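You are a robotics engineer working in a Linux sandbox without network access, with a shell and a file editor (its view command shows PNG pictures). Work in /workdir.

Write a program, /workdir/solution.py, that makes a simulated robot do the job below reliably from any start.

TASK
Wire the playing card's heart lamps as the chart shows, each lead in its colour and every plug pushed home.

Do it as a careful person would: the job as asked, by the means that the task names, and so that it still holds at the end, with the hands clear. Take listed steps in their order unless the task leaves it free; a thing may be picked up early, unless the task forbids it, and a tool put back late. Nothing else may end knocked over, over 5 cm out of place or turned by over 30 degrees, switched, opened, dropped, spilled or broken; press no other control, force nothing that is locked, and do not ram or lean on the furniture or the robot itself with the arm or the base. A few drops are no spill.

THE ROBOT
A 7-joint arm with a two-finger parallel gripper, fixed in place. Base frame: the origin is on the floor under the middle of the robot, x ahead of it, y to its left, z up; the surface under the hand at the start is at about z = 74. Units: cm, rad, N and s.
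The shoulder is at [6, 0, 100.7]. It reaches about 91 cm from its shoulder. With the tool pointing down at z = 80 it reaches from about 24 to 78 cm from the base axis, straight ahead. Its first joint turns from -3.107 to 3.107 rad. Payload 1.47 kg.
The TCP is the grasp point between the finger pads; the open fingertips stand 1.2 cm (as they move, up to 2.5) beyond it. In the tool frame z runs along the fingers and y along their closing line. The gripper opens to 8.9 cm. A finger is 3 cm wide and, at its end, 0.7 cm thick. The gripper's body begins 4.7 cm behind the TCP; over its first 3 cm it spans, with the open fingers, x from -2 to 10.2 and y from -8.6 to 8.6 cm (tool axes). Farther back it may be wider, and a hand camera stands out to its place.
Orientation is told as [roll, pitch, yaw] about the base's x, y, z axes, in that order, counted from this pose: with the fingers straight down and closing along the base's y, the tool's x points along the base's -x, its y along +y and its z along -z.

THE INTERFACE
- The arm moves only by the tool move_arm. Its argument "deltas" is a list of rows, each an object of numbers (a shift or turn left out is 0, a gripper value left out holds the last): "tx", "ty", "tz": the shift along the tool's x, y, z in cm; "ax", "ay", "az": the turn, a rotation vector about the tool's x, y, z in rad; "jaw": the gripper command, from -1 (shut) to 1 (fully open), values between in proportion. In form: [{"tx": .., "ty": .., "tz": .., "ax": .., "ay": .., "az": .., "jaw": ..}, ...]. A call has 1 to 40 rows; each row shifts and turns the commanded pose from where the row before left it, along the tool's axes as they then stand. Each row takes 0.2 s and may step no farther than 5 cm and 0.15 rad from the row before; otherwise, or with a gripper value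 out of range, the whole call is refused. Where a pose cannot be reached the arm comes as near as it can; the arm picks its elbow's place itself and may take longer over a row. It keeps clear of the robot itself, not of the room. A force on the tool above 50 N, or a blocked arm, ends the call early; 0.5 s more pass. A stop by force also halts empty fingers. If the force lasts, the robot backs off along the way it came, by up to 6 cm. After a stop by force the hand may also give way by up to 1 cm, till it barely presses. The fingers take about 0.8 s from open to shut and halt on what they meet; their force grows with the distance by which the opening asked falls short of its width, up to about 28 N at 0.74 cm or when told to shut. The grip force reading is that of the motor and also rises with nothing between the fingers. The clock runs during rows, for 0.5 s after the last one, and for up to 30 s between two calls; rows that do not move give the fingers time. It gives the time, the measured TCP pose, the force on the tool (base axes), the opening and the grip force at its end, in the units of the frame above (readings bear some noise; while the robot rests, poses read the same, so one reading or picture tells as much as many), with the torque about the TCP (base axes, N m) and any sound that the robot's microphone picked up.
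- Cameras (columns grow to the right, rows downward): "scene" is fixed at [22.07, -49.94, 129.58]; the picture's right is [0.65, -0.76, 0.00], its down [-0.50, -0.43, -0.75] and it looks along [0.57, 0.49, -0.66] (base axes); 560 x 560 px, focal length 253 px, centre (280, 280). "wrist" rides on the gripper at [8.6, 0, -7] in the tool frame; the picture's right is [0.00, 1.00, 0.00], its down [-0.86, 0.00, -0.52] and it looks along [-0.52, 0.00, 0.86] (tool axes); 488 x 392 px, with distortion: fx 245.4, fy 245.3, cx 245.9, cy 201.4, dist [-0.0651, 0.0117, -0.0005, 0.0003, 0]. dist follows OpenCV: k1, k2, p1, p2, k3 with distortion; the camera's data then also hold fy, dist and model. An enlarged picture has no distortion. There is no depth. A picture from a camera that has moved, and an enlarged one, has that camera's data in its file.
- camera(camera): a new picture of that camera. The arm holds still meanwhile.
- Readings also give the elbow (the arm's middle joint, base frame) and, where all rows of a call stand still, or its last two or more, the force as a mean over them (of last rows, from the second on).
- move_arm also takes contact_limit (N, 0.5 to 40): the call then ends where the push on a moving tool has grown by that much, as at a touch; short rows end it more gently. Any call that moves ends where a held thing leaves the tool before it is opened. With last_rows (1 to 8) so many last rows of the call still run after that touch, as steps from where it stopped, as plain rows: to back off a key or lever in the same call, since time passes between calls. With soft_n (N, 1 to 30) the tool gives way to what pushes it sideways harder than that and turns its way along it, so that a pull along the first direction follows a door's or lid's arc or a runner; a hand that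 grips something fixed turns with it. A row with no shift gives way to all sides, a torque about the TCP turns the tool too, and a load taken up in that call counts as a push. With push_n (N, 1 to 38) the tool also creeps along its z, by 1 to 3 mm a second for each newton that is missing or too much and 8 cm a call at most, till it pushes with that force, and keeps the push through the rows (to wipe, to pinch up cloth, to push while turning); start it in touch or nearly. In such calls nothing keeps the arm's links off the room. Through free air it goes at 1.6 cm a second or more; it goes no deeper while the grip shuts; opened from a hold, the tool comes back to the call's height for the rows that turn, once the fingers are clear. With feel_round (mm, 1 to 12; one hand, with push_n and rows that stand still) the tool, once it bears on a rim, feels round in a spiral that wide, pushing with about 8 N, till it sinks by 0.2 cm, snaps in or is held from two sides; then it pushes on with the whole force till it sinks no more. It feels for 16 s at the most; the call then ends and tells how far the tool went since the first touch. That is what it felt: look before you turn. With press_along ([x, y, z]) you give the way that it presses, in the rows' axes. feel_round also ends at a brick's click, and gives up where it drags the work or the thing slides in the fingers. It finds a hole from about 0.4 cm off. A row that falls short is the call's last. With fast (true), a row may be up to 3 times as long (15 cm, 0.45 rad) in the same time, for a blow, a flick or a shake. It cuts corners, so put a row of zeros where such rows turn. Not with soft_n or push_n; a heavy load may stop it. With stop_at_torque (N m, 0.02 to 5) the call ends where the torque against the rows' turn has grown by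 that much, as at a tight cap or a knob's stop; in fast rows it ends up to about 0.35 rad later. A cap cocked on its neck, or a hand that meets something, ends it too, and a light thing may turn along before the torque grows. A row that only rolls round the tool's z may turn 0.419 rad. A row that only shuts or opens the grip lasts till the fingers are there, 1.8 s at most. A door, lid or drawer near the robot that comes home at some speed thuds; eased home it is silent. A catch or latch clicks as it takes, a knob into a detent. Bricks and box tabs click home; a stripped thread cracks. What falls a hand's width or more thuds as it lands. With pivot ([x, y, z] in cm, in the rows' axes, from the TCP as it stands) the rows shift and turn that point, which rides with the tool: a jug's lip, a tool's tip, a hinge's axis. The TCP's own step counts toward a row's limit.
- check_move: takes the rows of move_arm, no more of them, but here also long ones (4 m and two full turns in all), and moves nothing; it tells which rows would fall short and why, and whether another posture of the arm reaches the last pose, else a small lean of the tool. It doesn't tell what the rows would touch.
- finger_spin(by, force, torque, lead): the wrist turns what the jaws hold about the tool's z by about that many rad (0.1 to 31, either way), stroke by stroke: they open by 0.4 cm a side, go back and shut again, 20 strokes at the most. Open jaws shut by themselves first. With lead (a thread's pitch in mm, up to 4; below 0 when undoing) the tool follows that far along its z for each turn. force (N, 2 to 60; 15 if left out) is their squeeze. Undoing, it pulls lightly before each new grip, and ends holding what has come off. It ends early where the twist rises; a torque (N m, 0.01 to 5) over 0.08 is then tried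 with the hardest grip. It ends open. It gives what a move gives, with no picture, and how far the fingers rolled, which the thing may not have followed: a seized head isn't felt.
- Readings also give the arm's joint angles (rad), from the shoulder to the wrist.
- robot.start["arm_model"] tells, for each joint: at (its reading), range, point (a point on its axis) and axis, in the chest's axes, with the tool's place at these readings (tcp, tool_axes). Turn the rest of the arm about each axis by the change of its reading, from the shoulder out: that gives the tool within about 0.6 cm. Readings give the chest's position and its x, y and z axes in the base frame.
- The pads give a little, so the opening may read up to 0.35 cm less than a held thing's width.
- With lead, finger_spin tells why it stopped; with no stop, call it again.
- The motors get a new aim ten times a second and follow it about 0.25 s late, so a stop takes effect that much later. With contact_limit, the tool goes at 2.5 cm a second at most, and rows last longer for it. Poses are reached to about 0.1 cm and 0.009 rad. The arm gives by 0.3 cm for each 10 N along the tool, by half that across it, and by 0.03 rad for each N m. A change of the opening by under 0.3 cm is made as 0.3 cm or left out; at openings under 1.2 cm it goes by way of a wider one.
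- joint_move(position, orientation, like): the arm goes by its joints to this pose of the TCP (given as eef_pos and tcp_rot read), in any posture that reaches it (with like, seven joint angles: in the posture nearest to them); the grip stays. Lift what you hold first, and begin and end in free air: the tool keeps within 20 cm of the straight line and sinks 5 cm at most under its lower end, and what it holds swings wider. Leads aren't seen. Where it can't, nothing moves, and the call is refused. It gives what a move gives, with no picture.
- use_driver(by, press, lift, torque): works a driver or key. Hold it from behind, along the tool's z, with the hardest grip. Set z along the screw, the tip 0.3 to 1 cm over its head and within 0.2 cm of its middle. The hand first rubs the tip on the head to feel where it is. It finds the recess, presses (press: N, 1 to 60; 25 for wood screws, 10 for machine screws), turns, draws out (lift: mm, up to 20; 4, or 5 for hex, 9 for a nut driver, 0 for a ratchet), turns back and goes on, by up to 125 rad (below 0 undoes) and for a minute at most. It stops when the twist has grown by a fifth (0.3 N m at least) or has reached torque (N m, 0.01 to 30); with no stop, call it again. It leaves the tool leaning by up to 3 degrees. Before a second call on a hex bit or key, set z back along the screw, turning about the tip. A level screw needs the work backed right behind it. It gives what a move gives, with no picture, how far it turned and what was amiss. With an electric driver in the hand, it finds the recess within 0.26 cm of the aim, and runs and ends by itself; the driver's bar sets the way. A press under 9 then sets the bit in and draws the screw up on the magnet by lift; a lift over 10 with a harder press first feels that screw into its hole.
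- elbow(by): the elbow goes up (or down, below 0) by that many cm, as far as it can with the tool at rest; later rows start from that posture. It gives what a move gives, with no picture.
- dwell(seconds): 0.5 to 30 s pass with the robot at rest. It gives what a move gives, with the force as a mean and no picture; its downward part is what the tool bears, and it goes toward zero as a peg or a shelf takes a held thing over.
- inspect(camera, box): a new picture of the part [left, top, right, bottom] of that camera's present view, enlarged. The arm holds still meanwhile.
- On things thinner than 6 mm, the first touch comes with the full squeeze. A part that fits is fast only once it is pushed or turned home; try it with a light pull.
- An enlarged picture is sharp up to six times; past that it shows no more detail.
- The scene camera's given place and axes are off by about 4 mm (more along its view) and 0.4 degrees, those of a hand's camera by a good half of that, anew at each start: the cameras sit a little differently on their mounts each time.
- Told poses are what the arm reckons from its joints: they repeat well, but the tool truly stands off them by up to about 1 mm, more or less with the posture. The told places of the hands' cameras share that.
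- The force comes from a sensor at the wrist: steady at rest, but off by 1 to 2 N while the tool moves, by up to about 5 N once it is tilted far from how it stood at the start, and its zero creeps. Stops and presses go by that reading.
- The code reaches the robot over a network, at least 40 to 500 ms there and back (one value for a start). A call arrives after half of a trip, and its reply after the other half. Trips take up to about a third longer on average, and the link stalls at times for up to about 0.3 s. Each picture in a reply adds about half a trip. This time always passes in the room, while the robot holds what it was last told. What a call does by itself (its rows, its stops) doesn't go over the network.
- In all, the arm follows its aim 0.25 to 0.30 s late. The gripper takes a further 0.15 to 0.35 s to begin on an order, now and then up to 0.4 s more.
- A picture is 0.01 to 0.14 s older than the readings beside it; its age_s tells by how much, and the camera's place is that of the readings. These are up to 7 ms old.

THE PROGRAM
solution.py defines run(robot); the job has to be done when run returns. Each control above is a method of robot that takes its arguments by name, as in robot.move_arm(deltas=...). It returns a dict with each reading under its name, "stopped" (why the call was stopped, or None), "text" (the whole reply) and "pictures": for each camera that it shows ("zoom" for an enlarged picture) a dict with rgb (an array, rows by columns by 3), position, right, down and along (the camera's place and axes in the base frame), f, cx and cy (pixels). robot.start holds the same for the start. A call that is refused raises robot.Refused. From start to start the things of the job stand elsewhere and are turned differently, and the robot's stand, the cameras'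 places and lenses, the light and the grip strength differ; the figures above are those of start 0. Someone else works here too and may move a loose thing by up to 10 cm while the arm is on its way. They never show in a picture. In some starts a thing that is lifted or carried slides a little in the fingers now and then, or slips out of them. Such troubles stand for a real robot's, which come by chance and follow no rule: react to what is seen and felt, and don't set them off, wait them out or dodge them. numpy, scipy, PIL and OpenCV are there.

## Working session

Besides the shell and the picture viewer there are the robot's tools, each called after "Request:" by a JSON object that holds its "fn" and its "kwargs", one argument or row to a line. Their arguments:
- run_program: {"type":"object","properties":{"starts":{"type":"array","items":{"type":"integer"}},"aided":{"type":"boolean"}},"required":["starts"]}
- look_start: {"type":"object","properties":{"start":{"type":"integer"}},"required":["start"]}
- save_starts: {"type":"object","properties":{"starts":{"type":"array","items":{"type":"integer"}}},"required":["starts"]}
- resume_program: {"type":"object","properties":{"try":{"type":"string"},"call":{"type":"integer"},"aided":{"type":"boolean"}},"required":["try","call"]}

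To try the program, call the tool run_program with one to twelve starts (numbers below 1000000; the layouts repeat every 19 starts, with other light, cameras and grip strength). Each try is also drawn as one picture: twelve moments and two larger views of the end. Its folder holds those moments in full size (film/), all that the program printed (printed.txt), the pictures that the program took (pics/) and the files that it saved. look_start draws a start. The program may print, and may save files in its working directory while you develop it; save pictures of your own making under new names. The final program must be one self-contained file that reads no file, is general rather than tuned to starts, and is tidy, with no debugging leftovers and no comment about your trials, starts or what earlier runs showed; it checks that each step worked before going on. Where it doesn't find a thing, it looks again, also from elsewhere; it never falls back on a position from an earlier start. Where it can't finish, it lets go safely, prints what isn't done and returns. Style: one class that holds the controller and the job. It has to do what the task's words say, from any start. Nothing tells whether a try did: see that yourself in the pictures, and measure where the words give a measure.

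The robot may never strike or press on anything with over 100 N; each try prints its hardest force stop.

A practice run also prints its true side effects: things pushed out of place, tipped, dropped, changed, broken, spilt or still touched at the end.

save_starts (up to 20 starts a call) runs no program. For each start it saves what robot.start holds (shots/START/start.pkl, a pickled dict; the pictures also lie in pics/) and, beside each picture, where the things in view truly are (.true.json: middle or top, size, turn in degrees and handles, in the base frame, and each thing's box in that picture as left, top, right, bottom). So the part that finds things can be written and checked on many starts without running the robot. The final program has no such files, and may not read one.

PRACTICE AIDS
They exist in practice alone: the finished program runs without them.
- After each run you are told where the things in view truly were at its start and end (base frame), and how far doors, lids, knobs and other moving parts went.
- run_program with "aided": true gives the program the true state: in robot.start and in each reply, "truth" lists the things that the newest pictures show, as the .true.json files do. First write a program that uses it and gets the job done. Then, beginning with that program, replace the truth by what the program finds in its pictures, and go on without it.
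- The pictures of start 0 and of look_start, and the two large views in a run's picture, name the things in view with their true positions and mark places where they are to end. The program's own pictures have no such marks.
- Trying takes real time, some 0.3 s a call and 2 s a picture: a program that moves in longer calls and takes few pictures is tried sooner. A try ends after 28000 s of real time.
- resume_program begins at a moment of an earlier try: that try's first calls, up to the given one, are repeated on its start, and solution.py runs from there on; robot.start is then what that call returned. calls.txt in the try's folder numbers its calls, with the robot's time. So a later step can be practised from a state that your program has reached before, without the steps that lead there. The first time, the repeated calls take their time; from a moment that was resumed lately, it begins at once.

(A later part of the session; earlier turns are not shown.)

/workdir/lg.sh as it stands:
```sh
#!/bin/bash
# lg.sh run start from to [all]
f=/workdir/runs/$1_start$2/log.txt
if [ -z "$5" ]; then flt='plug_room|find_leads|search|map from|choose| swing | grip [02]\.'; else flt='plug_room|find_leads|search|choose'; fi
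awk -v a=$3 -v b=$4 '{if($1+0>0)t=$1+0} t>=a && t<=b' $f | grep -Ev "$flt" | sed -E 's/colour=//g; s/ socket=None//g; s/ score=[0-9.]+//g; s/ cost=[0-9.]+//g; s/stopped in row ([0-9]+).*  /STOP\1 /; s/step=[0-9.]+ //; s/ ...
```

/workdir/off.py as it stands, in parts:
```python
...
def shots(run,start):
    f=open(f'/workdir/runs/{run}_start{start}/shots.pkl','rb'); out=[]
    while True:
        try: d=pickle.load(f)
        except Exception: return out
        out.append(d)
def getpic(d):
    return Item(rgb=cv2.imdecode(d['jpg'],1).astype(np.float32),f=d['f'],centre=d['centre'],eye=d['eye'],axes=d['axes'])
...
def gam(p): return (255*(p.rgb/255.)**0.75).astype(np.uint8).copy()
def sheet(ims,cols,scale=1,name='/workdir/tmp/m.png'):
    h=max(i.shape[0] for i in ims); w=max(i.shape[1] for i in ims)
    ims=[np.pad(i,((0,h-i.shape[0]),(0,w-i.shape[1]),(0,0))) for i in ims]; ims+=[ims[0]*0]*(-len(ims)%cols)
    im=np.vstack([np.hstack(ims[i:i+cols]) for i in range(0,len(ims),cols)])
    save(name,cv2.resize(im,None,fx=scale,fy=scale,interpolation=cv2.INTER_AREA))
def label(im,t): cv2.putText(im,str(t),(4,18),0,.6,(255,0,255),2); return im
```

Request:
{"fn": "run_program", "kwargs": {
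  "starts": [5,7,10,11,12,13,14,15,16,17,18]
}}

```text
start 5: the program ran to its end; ended at 1301 s after 745 calls; force stops 0; side effects: none; picture: runs/020_start5/film.png
truly, at the start (base frame, cm): red lead middle [60.0, 26.0, 74.2]; red plug middle [71.3, 30.1, 74.6], turned -80.0 degrees; red plug middle [72.1, 25.8, 74.6], turned -80.0 degrees; blue lead middle [52.6, -39.7, 74.2]; blue plug middle [64.0, -35.0, 74.6], turned -58.0 degrees; green lead middle [65.7, -41.0, 74.3]; green plug middle [77.1, -39.7, 74.6], turned -66.0 degrees; green lead middle [59.1, -47.3, 74.3]; green plug middle [70.8, -46.2, 74.6], turned -100.0 degrees; green plug middle [71.3, -51.1, 74.6], turned -97.0 degrees; green lead middle [56.6, 16.3, 74.2]; green plug middle [67.5, 20.1, 74.6], turned -67.0 degrees; green plug middle [69.2, 16.0, 74.6], turned -67.0 degrees; green lead middle [52.9, 35.6, 74.2]; green plug middle [65.0, 37.4, 74.6], turned -92.0 degrees; green plug middle [64.9, 33.0, 74.6], turned -92.0 degrees
truly, at the end (base frame, cm): red lead middle [55.6, 2.6, 76.5]; red plug middle [70.5, -3.4, 76.0], turned -90.0 degrees; red plug middle [55.0, -2.8, 76.0], turned -90.0 degrees; blue lead middle [54.8, -13.4, 76.0]; blue plug middle [55.2, -11.7, 76.0], turned -90.0 degrees; blue plug middle [70.7, -7.0, 76.0], turned -90.0 degrees; green lead middle [54.4, -26.8, 75.1]; green plug middle [55.2, -19.7, 76.0], turned -90.0 degrees; green plug middle [70.7, -23.3, 76.0], turned -90.0 degrees; green lead middle [59.8, -16.1, 77.1]; green plug middle [70.7, -19.7, 76.0], turned -90.0 degrees; green plug middle [70.7, -10.6, 76.0], turned -90.0 degrees; green lead middle [55.4, 13.7, 75.1]; green plug middle [70.7, 9.3, 76.0],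 turned -90.0 degrees; green plug middle [55.2, 5.7, 76.0], turned -90.0 degrees; green lead middle [47.3, -6.9, 74.6]
faults {'2 OUT': 0.75, '3 OUT': 2.6}
fault 2 OUT 0.75 1.41
green lead: 2 OUT to 3 IN
green lead: 3 OUT to 4 IN
green lead: 2 IN to 1 OUT
red lead: battery to controller POWER
blue lead: button to controller BUTTON
green lead: 1 IN to controller OUT

start 7: the program ran to its end; ended at 1459 s after 684 calls; force stops 0; side effects: none; picture: runs/020_start7/film.png
truly, at the start (base frame, cm): red lead middle [50.2, 25.6, 74.4]; red plug middle [60.8, 29.7, 74.6], turned -70.0 degrees; red plug middle [62.4, 25.5, 74.6], turned -70.0 degrees; blue lead middle [56.5, -22.4, 74.2]; blue plug middle [68.9, -21.0, 74.6], turned -101.0 degrees; green lead middle [66.3, -35.4, 74.2]; green lead middle [62.2, -51.6, 74.2]; green plug middle [71.9, -44.0, 74.6], turned -62.0 degrees; green plug middle [73.9, -47.8, 74.6], turned -62.0 degrees; green lead middle [61.1, 34.3, 74.2]; green plug middle [73.4, 35.5, 74.6], turned -95.0 degrees; green plug middle [73.0, 31.1, 74.6], turned -95.0 degrees; green lead middle [59.2, 53.4, 74.2]; green plug middle [70.6, 48.7, 74.6], turned -122.0 degrees; green plug middle [68.3, 45.0, 74.6], turned -122.0 degrees
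truly, at the end (base frame, cm): red lead middle [54.7, 12.1, 76.5]; red plug middle [55.0, 7.2, 76.0], turned 90.0 degrees; red plug middle [70.5, 6.6, 76.0], turned 90.0 degrees; blue lead middle [56.7, -5.9, 76.4]; blue plug middle [55.2, -1.7, 76.0], turned -90.0 degrees; blue plug middle [70.7, 3.0, 76.0], turned -90.0 degrees; green lead middle [53.5, -13.3, 76.1]; green plug middle [55.2, -9.7, 76.0], turned -90.0 degrees; green plug middle [70.7, -13.3, 76.0], turned -90.0 degrees; green lead middle [59.9, -4.4, 77.9]; green plug middle [70.7, -9.7, 76.0], turned -90.0 degrees; green plug middle [70.7, -0.6, 76.0], turned -90.0 degrees; green lead middle [58.9, 12.5, 77.3]; green plug middle [55.2, 15.7, 76.0], turned 90.0 degrees; green plug middle [70.7, 19.3, 76.0], turned 90.0 degrees; green lead middle [47.3, 3.1, 74.7]
faults {'3 OUT': 0.75}
green lead: 2 OUT to 3 IN
fault 3 OUT 0.75 1.43
green lead: 3 OUT to 4 IN
green lead: 2 IN to 1 OUT
red lead: battery to controller POWER
blue lead: button to controller BUTTON
green lead: 1 IN to controller OUT

start 10: the program ran to its end; ended at 1322 s after 801 calls; force stops 0; side effects: none; picture: runs/020_start10/film.png
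truly, at the start (base frame, cm): red lead middle [71.9, 29.3, 74.3]; red plug middle [83.7, 27.7, 74.6], turned -103.0 degrees; red plug middle [82.5, 23.6, 74.6], turned -108.0 degrees; blue lead middle [57.2, -31.7, 74.2]; blue plug middle [69.6, -30.4, 74.6], turned -102.0 degrees; blue plug middle [68.7, -34.7, 74.6], turned -102.0 degrees; green lead middle [71.6, -37.5, 74.2]; green plug middle [81.8, -30.4, 74.6], turned -68.0 degrees; green plug middle [83.4, -34.5, 74.6], turned -68.0 degrees; green lead middle [63.0, -53.2, 74.2]; green plug middle [73.2, -46.3, 74.6], turned -66.0 degrees; green lead middle [49.2, 16.2, 74.2]; green plug middle [60.3, 20.4, 74.6], turned -72.0 degrees; green plug middle [61.7, 16.2, 74.6], turned -72.0 degrees; green lead middle [68.8, 36.9, 74.4]; green plug middle [80.2, 42.1, 74.6], turned -77.0 degrees
truly, at the end (base frame, cm): red lead middle [58.1, 4.5, 76.9]; red plug middle [70.5, -3.4, 76.0], turned -90.0 degrees; red plug middle [54.8, -2.7, 76.0], turned -92.0 degrees; blue lead middle [56.3, -14.8, 76.6]; blue plug middle [55.2, -11.7, 76.0], turned -90.0 degrees; blue plug middle [70.7, -7.0, 76.0], turned -90.0 degrees; green lead middle [54.1, -26.0, 75.6]; green plug middle [55.2, -19.7, 76.0], turned -90.0 degrees; green plug middle [70.7, -23.3, 76.0], turned -90.0 degrees; green lead middle [59.6, -15.3, 77.7]; green plug middle [70.7, -19.7, 76.0], turned -90.0 degrees; green plug middle [70.7, -10.6, 76.0], turned -90.0 degrees; green lead middle [50.4, -5.4, 75.0]; green plug middle [55.1, -23.3, 76.0], turned -89.0 degrees; green plug middle [55.2, 9.3, 76.0], turned -90.0 degrees; green lead middle [56.0, 13.9, 75.7]
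faults {'3 OUT': 0.75}
2 OUT: the fingers landed on something; trying again
3 IN: the fingers landed on something; trying again
3 IN: the fingers landed on something; trying again
green lead: 2 OUT to 3 IN
fault 3 OUT 0.75 1.42
green lead: 3 OUT to 4 IN
green lead: 2 IN to 1 OUT
red lead: battery to controller POWER
blue lead: button to controller BUTTON
green lead: 1 IN to controller OUT

start 11: the program ran to its end; ended at 1918 s after 1286 calls; force stops 0; side effects: none; picture: runs/020_start11/film.png
truly, at the start (base frame, cm): red lead middle [49.2, 33.7, 74.2]; red plug middle [59.6, 27.6, 74.6], turned -110.0 degrees; blue lead middle [56.8, -31.5, 74.4]; blue plug middle [68.8, -30.9, 74.6], turned -102.0 degrees; blue plug middle [68.7, -35.7, 74.6], turned -97.0 degrees; green lead middle [67.3, -34.7, 74.2]; green plug middle [79.2, -38.0, 74.6], turned -115.0 degrees; green plug middle [77.3, -42.0, 74.6], turned -115.0 degrees; green lead middle [61.3, -47.8, 74.2]; green lead middle [66.5, 22.7, 74.3]; green lead middle [67.4, 26.8, 74.2]; green plug middle [76.3, 35.3, 74.6], turned -57.0 degrees; green plug middle [78.8, 31.6, 74.6], turned -57.0 degrees
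truly, at the end (base frame, cm): red lead middle [55.5, 2.5, 76.5]; red plug middle [70.5, -3.4, 76.0], turned -90.0 degrees; red plug middle [55.0, -2.8, 76.0], turned -90.0 degrees; blue lead middle [59.2, -14.3, 78.0]; blue plug middle [70.7, -7.0, 76.0], turned -89.0 degrees; blue plug middle [55.2, -11.7, 76.0], turned -90.0 degrees; green lead middle [59.5, -15.5, 77.1]; green plug middle [70.7, -19.7, 76.0], turned -90.0 degrees; green plug middle [70.7, -10.6, 76.0], turned -90.0 degrees; green lead middle [55.3, -27.1, 75.7]; green plug middle [55.2, -19.7, 76.0], turned -90.0 degrees; green plug middle [70.7, -23.3, 76.0], turned -90.0 degrees; green lead middle [47.6, -7.6, 74.7]; green plug middle [55.2, 9.3, 76.0], turned -90.0 degrees; green plug middle [55.2, -23.3, 76.0], turned -91.0 degrees; green lead middle [54.7, 12.7, 75.6]
faults {'controller BUTTON': 0.75}
green lead: 2 OUT to 3 IN
green lead: 3 OUT to 4 IN
green lead: 2 IN to 1 OUT
red lead: battery to controller POWER
controller BUTTON: the fingers did not close on a cable; trying again
controller BUTTON: the plug is not where it was; trying again
controller BUTTON: the cable is not where it was; trying again
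controller BUTTON: the cable is not where it was; trying again
controller BUTTON: the cable is not where it was; trying again
controller BUTTON: the cable is not where it was; trying again
controller BUTTON: the cable is not where it was; trying again
controller BUTTON: the cable is not where it was; trying again
controller BUTTON: the cable is not where it was; trying again
controller BUTTON: the cable is not where it was; trying again
controller BUTTON: the cable is not where it was; trying again
controller BUTTON: the cable is not where it was; trying again
controller BUTTON: the cable is not where it was; trying again
controller BUTTON: the cable is not where it was; trying again
controller BUTTON: the cable is not where it was; trying again
controller BUTTON: the cable is not where it was; trying again
the blue lead did not go into controller BUTTON
green lead: 1 IN to controller OUT
button: the plug has come out
fault controller BUTTON 0.75 1.41
blue lead: button to controller BUTTON

start 12: the program ran to its end; ended at 1157 s after 652 calls; force stops 0; side effects: none; picture: runs/020_start12/film.png
truly, at the start (base frame, cm): red lead middle [61.9, 24.7, 74.2]; red plug middle [73.8, 26.0, 74.6], turned -94.0 degrees; red plug middle [73.5, 21.6, 74.6], turned -94.0 degrees; blue lead middle [49.3, -38.3, 74.3]; blue plug middle [61.7, -37.9, 74.6], turned -99.0 degrees; blue plug middle [60.9, -42.3, 74.6], turned -97.0 degrees; green lead middle [64.0, -42.7, 74.2]; green plug middle [75.7, -39.0, 74.6], turned -83.0 degrees; green plug middle [76.3, -43.4, 74.6], turned -83.0 degrees; green lead middle [60.4, -50.5, 74.2]; green plug middle [72.6, -48.7, 74.6], turned -92.0 degrees; green plug middle [72.5, -53.1, 74.6], turned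 -92.0 degrees; green lead middle [48.2, 11.2, 74.2]; green plug middle [59.8, 15.3, 74.6], turned -81.0 degrees; green plug middle [60.5, 10.9, 74.6], turned -81.0 degrees; green lead middle [61.4, 33.0, 74.2]
truly, at the end (base frame, cm): red lead middle [55.6, -2.3, 76.5]; red plug middle [70.5, -8.4, 76.0], turned -90.0 degrees; red plug middle [55.0, -7.8, 76.0], turned -90.0 degrees; blue lead middle [55.1, -18.1, 76.4]; blue plug middle [55.2, -16.7, 76.0], turned -90.0 degrees; blue plug middle [70.7, -12.0, 76.0], turned -90.0 degrees; green lead middle [59.7, -21.3, 76.8]; green plug middle [70.7, -24.7, 76.0], turned -90.0 degrees; green plug middle [70.7, -15.6, 76.0], turned -90.0 degrees; green lead middle [54.9, -31.8, 75.6]; green plug middle [55.2, -24.7, 76.0], turned -90.0 degrees; green plug middle [70.7, -28.3, 76.0], turned -90.0 degrees; green lead middle [48.0, -10.7, 74.8]; green plug middle [55.2, -28.3, 76.0], turned -90.0 degrees; green plug middle [55.2, 4.3, 76.0], turned -90.0 degrees; green lead middle [55.0, 7.8, 75.6]
faults {'1 OUT': 0.75}
2 OUT: the fingers landed on something; trying again
green lead: 2 OUT to 3 IN
green lead: 3 OUT to 4 IN
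fault 1 OUT 0.75 1.41
green lead: 2 IN to 1 OUT
red lead: battery to controller POWER
blue lead: button to controller BUTTON
green lead: 1 IN to controller OUT

start 13: the program ran to its end; ended at 1154 s after 655 calls; force stops 0; side effects: none; picture: runs/020_start13/film.png
truly, at the start (base frame, cm): red lead middle [53.8, 27.2, 74.3]; red plug middle [65.4, 31.1, 74.6], turned -79.0 degrees; red plug middle [65.4, 27.8, 74.6], turned -83.0 degrees; blue lead middle [71.5, -32.2, 74.2]; blue plug middle [84.0, -31.5, 74.6], turned -106.0 degrees; blue plug middle [82.9, -35.7, 74.6], turned -106.0 degrees; green lead middle [53.2, -45.3, 74.2]; green plug middle [64.6, -40.7, 74.6], turned -78.0 degrees; green plug middle [65.5, -45.0, 74.6], turned -78.0 degrees; green lead middle [50.8, -53.3, 74.2]; green plug middle [62.4, -49.2, 74.6], turned -81.0 degrees; green plug middle [63.1, -53.5, 74.6], turned -81.0 degrees; green lead middle [61.2, 23.8, 74.2]; green plug middle [73.3, 25.6, 74.6], turned -89.0 degrees; green plug middle [73.2, 21.3, 74.6], turned -91.0 degrees; green lead middle [71.5, 32.8, 74.2]
truly, at the end (base frame, cm): red lead middle [55.7, 2.7, 76.5]; red plug middle [70.5, -3.4, 76.0], turned -90.0 degrees; red plug middle [55.0, -2.8, 76.0], turned -90.0 degrees; blue lead middle [55.2, -14.0, 76.7]; blue plug middle [70.7, -7.0, 76.0], turned 90.0 degrees; blue plug middle [55.2, -11.7, 76.0], turned 90.0 degrees; green lead middle [54.8, -26.7, 75.6]; green plug middle [55.2, -19.7, 76.0], turned -90.0 degrees; green plug middle [70.7, -23.3, 76.0], turned -90.0 degrees; green lead middle [59.6, -15.3, 77.4]; green plug middle [70.7, -19.7, 76.0], turned -90.0 degrees; green plug middle [70.7, -10.6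, 76.0], turned -90.0 degrees; green lead middle [47.2, -6.4, 74.7]; green plug middle [55.2, 9.3, 76.0], turned -90.0 degrees; green plug middle [55.2, -23.3, 76.0], turned -90.0 degrees; green lead middle [56.1, 14.1, 75.1]
faults {'button': 0.75}
green lead: 2 OUT to 3 IN
green lead: 3 OUT to 4 IN
green lead: 2 IN to 1 OUT
red lead: battery to controller POWER
fault button 0.75 1.44
blue lead: button to controller BUTTON
green lead: 1 IN to controller OUT

start 14: the program ran to its end; ended at 1952 s after 1287 calls; force stops 0; side effects: none; picture: runs/020_start14/film.png
truly, at the start (base frame, cm): red lead middle [69.2, 38.0, 74.2]; red plug middle [81.3, 37.8, 74.6], turned -101.0 degrees; red plug middle [80.4, 33.7, 74.6], turned -108.0 degrees; blue lead middle [57.4, -26.9, 74.2]; blue plug middle [69.7, -26.4, 74.6], turned -98.0 degrees; blue plug middle [69.1, -30.8, 74.6], turned -98.0 degrees; green lead middle [69.9, -35.9, 74.2]; green lead middle [49.5, -37.4, 74.2]; green plug middle [60.3, -43.3, 74.6], turned -129.0 degrees; green plug middle [57.6, -46.7, 74.6], turned -129.0 degrees; green lead middle [68.2, 34.0, 74.3]; green plug middle [79.2, 28.5, 74.6], turned -128.0 degrees; green plug middle [76.5, 25.1, 74.6], turned -127.0 degrees; green lead middle [61.8, 39.0, 74.4]; green plug middle [72.5, 45.3, 74.6], turned -70.0 degrees; green plug middle [73.9, 41.1, 74.6], turned -71.0 degrees
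truly, at the end (base frame, cm): red lead middle [55.4, 7.5, 76.4]; red plug middle [70.5, 1.6, 76.0], turned -90.0 degrees; red plug middle [55.0, 2.2, 76.0], turned -90.0 degrees; blue lead middle [56.4, -9.7, 76.6]; blue plug middle [55.2, -6.7, 76.0], turned -90.0 degrees; blue plug middle [70.7, -2.0, 76.0], turned -90.0 degrees; green lead middle [60.0, -10.9, 77.8]; green plug middle [70.7, -14.7, 76.0], turned -90.0 degrees; green plug middle [70.7, -5.6, 76.0], turned -90.0 degrees; green lead middle [53.8, -20.8, 75.9]; green plug middle [55.2, -14.7, 76.0], turned -90.0 degrees; green plug middle [70.7, -18.3, 76.0], turned -90.0 degrees; green lead middle [47.1, -1.9, 74.7]; green plug middle [55.2, 14.3, 76.0], turned -90.0 degrees; green plug middle [55.2, -18.3, 76.0], turned -90.0 degrees; green lead middle [56.7, 17.8, 76.6]
faults {'4 IN': 0.75}
green lead: 2 OUT to 3 IN
4 IN: the cable is not where it was; trying again
4 IN: the cable is not where it was; trying again
4 IN: the cable is not where it was; trying again
4 IN: the cable is not where it was; trying again
4 IN: the cable is not where it was; trying again
4 IN: the cable is not where it was; trying again
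4 IN: the cable is not where it was; trying again
4 IN: the cable is not where it was; trying again
4 IN: the cable is not where it was; trying again
4 IN: the cable is not where it was; trying again
4 IN: the cable is not where it was; trying again
4 IN: the cable is not where it was; trying again
4 IN: the cable is not where it was; trying again
4 IN: the cable is not where it was; trying again
4 IN: the cable is not where it was; trying again
4 IN: the cable is not where it was; trying again
the green lead did not go into 4 IN
green lead: 2 IN to 1 OUT
red lead: battery to controller POWER
blue lead: button to controller BUTTON
green lead: 1 IN to controller OUT
3 OUT: the plug has come out
fault 4 IN 0.75 1.4
green lead: 3 OUT to 4 IN

start 15: the program ran to its end; ended at 1535 s after 827 calls; force stops 0; side effects: none; picture: runs/020_start15/film.png
truly, at the start (base frame, cm): red lead middle [50.0, 32.0, 74.2]; red plug middle [62.0, 31.4, 74.6], turned -102.0 degrees; red plug middle [61.0, 27.1, 74.6], turned -103.0 degrees; blue lead middle [69.0, -44.5, 74.2]; blue plug middle [77.9, -36.0, 74.6], turned -57.0 degrees; blue plug middle [80.3, -39.7, 74.6], turned -57.0 degrees; green lead middle [56.7, -32.8, 74.2]; green plug middle [68.8, -30.2, 74.6], turned -88.0 degrees; green plug middle [68.9, -34.6, 74.6], turned -88.0 degrees; green lead middle [48.3, -55.9, 74.2]; green plug middle [59.4, -50.5, 74.6], turned -74.0 degrees; green plug middle [60.6, -54.7, 74.6], turned -74.0 degrees; green lead middle [67.4, 29.7, 74.2]; green plug middle [79.2, 26.1, 74.6], turned -117.0 degrees; green plug middle [77.1, 22.1, 74.6], turned -117.0 degrees; green lead middle [70.1, 40.4, 74.2]
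truly, at the end (base frame, cm): red lead middle [55.9, 2.9, 77.1]; red plug middle [70.5, -3.4, 76.0], turned -90.0 degrees; red plug middle [54.9, -2.7, 76.0], turned -92.0 degrees; blue lead middle [55.1, -13.5, 76.3]; blue plug middle [55.2, -11.7, 76.0], turned -90.0 degrees; blue plug middle [70.7, -7.0, 76.0], turned -90.0 degrees; green lead middle [54.7, -26.6, 75.7]; green plug middle [55.2, -19.7, 76.0], turned -90.0 degrees; green plug middle [70.7, -23.3, 76.0], turned -90.0 degrees; green lead middle [59.6, -15.1, 77.4]; green plug middle [70.7, -19.7, 76.0], turned -90.0 degrees; green plug middle [70.7, -10.6, 76.0], turned -90.0 degrees; green lead middle [49.8, -5.6, 75.3]; green plug middle [55.1, -23.3, 76.0], turned -90.0 degrees; green plug middle [55.2, 9.3, 76.0], turned 91.0 degrees; green lead middle [57.2, 1.1, 76.9]
faults {'2 IN': 0.75, '2 OUT': 2.6}
3 IN: the fingers did not close on a cable; trying again
3 IN: the fingers did not close on a cable; trying again
3 IN: the carry was stopped; trying again
green lead: 2 OUT to 3 IN
green lead: 3 OUT to 4 IN
fault 2 IN 0.75 1.4
green lead: 2 IN to 1 OUT
red lead: battery to controller POWER
blue lead: button to controller BUTTON
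green lead: 1 IN to controller OUT

start 16: the program ran to its end; ended at 1334 s after 664 calls; force stops 0; side effects: none; picture: runs/020_start16/film.png
truly, at the start (base frame, cm): red lead middle [49.1, 30.1, 74.2]; red plug middle [60.9, 32.6, 74.6], turned -88.0 degrees; red plug middle [61.1, 28.2, 74.6], turned -88.0 degrees; blue lead middle [70.0, -41.7, 74.2]; blue plug middle [80.0, -34.6, 74.6], turned -65.0 degrees; blue plug middle [81.9, -38.6, 74.6], turned -65.0 degrees; green lead middle [51.5, -38.5, 74.2]; green plug middle [63.1, -34.4, 74.6], turned -81.0 degrees; green plug middle [63.9, -38.7, 74.6], turned -81.0 degrees; green lead middle [54.5, -57.7, 74.2]; green plug middle [65.1, -51.5, 74.6], turned -70.0 degrees; green plug middle [66.6, -55.7, 74.6], turned -70.0 degrees; green lead middle [53.1, 20.7, 74.2]; green plug middle [65.3, 19.0, 74.6], turned -108.0 degrees; green plug middle [63.9, 14.9, 74.6], turned -107.0 degrees; green lead middle [63.6, 45.3, 74.2]
truly, at the end (base frame, cm): red lead middle [55.8, 2.8, 76.6]; red plug middle [70.5, -3.4, 76.0], turned -90.0 degrees; red plug middle [55.0, -2.8, 76.0], turned -90.0 degrees; blue lead middle [55.1, -13.5, 76.3]; blue plug middle [55.2, -11.7, 76.0], turned -90.0 degrees; blue plug middle [70.7, -7.0, 76.0], turned -90.0 degrees; green lead middle [48.9, -6.9, 75.2]; green plug middle [55.2, -23.3, 76.0], turned -90.0 degrees; green plug middle [55.2, 9.3, 76.0], turned -89.0 degrees; green lead middle [54.7, -26.6, 75.7]; green plug middle [55.2, -19.7, 76.0], turned -90.0 degrees; green plug middle [70.7, -23.3, 76.0], turned -90.0 degrees; green lead middle [57.2, 12.7, 76.0]; green plug middle [55.2, 5.7, 76.0], turned -90.0 degrees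; green plug middle [70.7, 9.3, 76.0], turned -90.0 degrees; green lead middle [58.9, -14.4, 77.1]
faults {'4 IN': 0.75}
green lead: 2 OUT to 3 IN
3 OUT: the fingers landed on something; trying again
fault 4 IN 0.75 1.41
green lead: 3 OUT to 4 IN
green lead: 2 IN to 1 OUT
red lead: battery to controller POWER
blue lead: button to controller BUTTON
green lead: 1 IN to controller OUT

start 17: the program ran to its end; ended at 1144 s after 682 calls; force stops 0; side effects: none; picture: runs/020_start17/film.png
truly, at the start (base frame, cm): red lead middle [59.9, 26.4, 74.2]; red plug middle [70.5, 30.1, 74.6], turned -91.0 degrees; red plug middle [72.6, 26.1, 74.6], turned -86.0 degrees; blue lead middle [51.2, -29.4, 74.2]; blue plug middle [63.8, -30.1, 74.6], turned -122.0 degrees; blue plug middle [61.5, -33.8, 74.6], turned -122.0 degrees; green lead middle [67.1, -32.0, 74.5]; green lead middle [51.0, -49.1, 74.2]; green plug middle [63.3, -50.1, 74.6], turned -105.0 degrees; green plug middle [62.2, -54.4, 74.6], turned -105.0 degrees; green lead middle [59.4, 21.4, 74.3]; green plug middle [71.6, 18.7, 74.6], turned -107.0 degrees; green plug middle [70.1, 16.3, 74.6], turned -108.0 degrees; green lead middle [71.3, 38.2, 74.2]; green plug middle [82.9, 34.1, 74.6], turned -120.0 degrees; green plug middle [80.7, 30.3, 74.6], turned -120.0 degrees
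truly, at the end (base frame, cm): red lead middle [55.6, 2.7, 76.5]; red plug middle [70.5, -3.4, 76.0], turned -90.0 degrees; red plug middle [55.0, -2.8, 76.0], turned -90.0 degrees; blue lead middle [55.7, -14.6, 76.7]; blue plug middle [70.7, -7.0, 76.0], turned 90.0 degrees; blue plug middle [55.2, -11.7, 76.0], turned 90.0 degrees; green lead middle [60.0, -15.1, 77.4]; green plug middle [70.7, -19.7, 76.0], turned -90.0 degrees; green plug middle [70.7, -10.6, 76.0], turned -90.0 degrees; green lead middle [54.9, -26.7, 75.6]; green plug middle [55.2, -19.7, 76.0], turned -90.0 degrees; green plug middle [70.7, -23.3, 76.0], turned -90.0 degrees; green lead middle [47.2, -6.8, 74.7]; green plug middle [55.2, 9.3, 76.0], turned -90.0 degrees; green plug middle [55.2, -23.3, 76.0], turned -90.0 degrees; green lead middle [54.8, 12.9, 75.6]
faults {'4 IN': 0.75}
green lead: 2 OUT to 3 IN
fault 4 IN 0.75 1.41
green lead: 3 OUT to 4 IN
green lead: 2 IN to 1 OUT
red lead: battery to controller POWER
blue lead: button to controller BUTTON
green lead: 1 IN to controller OUT

start 18: the program ran to its end; ended at 1136 s after 640 calls; force stops 0; side effects: none; picture: runs/020_start18/film.png
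truly, at the start (base frame, cm): red lead middle [51.7, 35.0, 74.5]; red plug middle [62.1, 41.3, 74.6], turned -68.0 degrees; red plug middle [63.4, 37.4, 74.6], turned -68.0 degrees; blue lead middle [48.6, -24.2, 74.2]; blue plug middle [60.1, -19.8, 74.6], turned -79.0 degrees; blue plug middle [60.9, -24.1, 74.6], turned -79.0 degrees; green lead middle [67.4, -36.8, 74.2]; green plug middle [77.9, -31.1, 74.6], turned -64.0 degrees; green plug middle [79.8, -35.0, 74.6], turned -64.0 degrees; green lead middle [54.7, -50.9, 74.2]; green lead middle [53.8, 32.9, 74.3]; green plug middle [66.2, 32.1, 74.6], turned -105.0 degrees; green plug middle [64.9, 28.0, 74.6], turned -103.0 degrees; green lead middle [72.3, 37.9, 74.2]; green plug middle [82.0, 36.5, 74.6], turned -75.0 degrees; green plug middle [83.1, 32.2, 74.6], turned -75.0 degrees
truly, at the end (base frame, cm): red lead middle [55.2, 12.2, 77.7]; red plug middle [70.5, 6.6, 76.0], turned -90.0 degrees; red plug middle [55.0, 7.2, 76.0], turned -90.0 degrees; blue lead middle [56.0, -4.3, 76.6]; blue plug middle [55.2, -1.7, 76.0], turned -90.0 degrees; blue plug middle [70.7, 3.0, 76.0], turned -90.0 degrees; green lead middle [53.5, -14.5, 76.7]; green plug middle [55.2, -9.7, 76.0], turned -90.0 degrees; green plug middle [70.7, -13.3, 76.0], turned -90.0 degrees; green lead middle [59.9, -4.9, 77.7]; green plug middle [70.7, -9.7, 76.0], turned -90.0 degrees; green plug middle [70.7, -0.6, 76.0], turned -90.0 degrees; green lead middle [47.3, 3.1, 74.7]; green plug middle [55.2, 19.3, 76.0], turned -90.0 degrees; green plug middle [55.2, -13.3, 76.0], turned -90.0 degrees; green lead middle [55.3, 18.0, 79.1]
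faults {'3 OUT': 0.75}
green lead: 2 OUT to 3 IN
fault 3 OUT 0.75 1.4
green lead: 3 OUT to 4 IN
green lead: 2 IN to 1 OUT
red lead: battery to controller POWER
blue lead: button to controller BUTTON
green lead: 1 IN to controller OUT
```

```bash
cd /workdir; for s in 5 7 10 12 13 16; do grep -A0 -E "step=0.100 -> True" runs/020_start$s/log.txt | sed -E 's/ +/ /g' | cut -c1-120; done; W=140 ./lg.sh 020 17 120 150 all | grep -A5 "press 18 (0"; for s in 10 15 17; do echo == $s; grep -E ">stand_out|stand_out ->" runs/020_start$s/log.txt | awk '/>stand_out/{$1="";$2="";printf "%s:",$0} /stand_out ->/{printf " %s |",$NF}'; echo; done
```

```text
110 move [53.45, -22.84, 77.86] step=0.100 -> True @ [54.18, -22.84, 77.84] F [0.4, 0.3, -2.8] o 1.15 j [1.04, -2.75] #5
483 move [53.47, 15.41, 77.88] step=0.100 -> True @ [54.19, 15.4, 77.85] F [-1.8, -0.3, -1.6] o 1.12 j [-0.92, 2.76] #22
429 move [53.44, 5.72, 77.9] step=0.100 -> True @ [54.17, 5.71, 77.88] F [-3.3, 1.0, -1.0] o 1.17 j [0.91, -2.56] #272
612 move [69.02, -28.35, 77.93] step=0.100 -> True @ [69.74, -28.33, 77.86] F [4.4, -1.6, -3.9] o 1.16 j [-0.28, 2.61] #
834 move [53.48, -11.74, 77.98] step=0.100 -> True @ [54.22, -11.73, 77.97] F [-3.9, 0.6, 0.1] o 1.15 j [0.08, 2.95] #47
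554 move [68.73, 9.04, 77.65] step=0.100 -> True @ [69.44, 9.04, 77.61] F [0.7, 0.2, -2.9] o 1.12 j [-0.65, 2.92] #274
== 10
  3 IN: 0.000 |  3 OUT: 0.000 |  battery: 0.000 |  button: 0.000 |  2 IN: 0.000 |  2 OUT: 0.000 |  4 IN: 0.000 |  controller POWER: 0.000 |  controller BUTTON: 0.000 |  controller OUT: 0.000 |  1 IN: 0.000 |  1 OUT: 0.000 |
== 15
  3 IN: 0.000 |  3 OUT: 0.000 |  battery: 0.000 |  button: 0.000 |  2 IN: 0.000 |  2 OUT: 0.000 |  4 IN: 0.000 |  controller POWER: 0.000 |  controller BUTTON: 0.000 |  controller OUT: 0.000 |  1 IN: 0.000 |  1 OUT: 0.000 |
== 17
  3 IN: 0.000 |  3 OUT: 0.000 |  battery: 0.000 |  button: 0.000 |  2 IN: 0.000 |  2 OUT: 0.000 |  4 IN: 0.000 |  controller POWER: 0.000 |  controller BUTTON: 0.000 |  controller OUT: 0.000 |  1 IN: 0.000 |  1 OUT: 0.000 |
```

```bash
cd /workdir && python3 - <<'E'
from off import *
ims=[]
for s in(10,15):
    S=shots('020',s); n=len(S)
    for i in range(n-16,n-4):
        im=gam(getpic(S[i])); ims.append(label(im[60:330,130:360].copy(),'%d:%d'%(s,i)))
sheet(ims,6,1)
E
```

```text
(no output)
```

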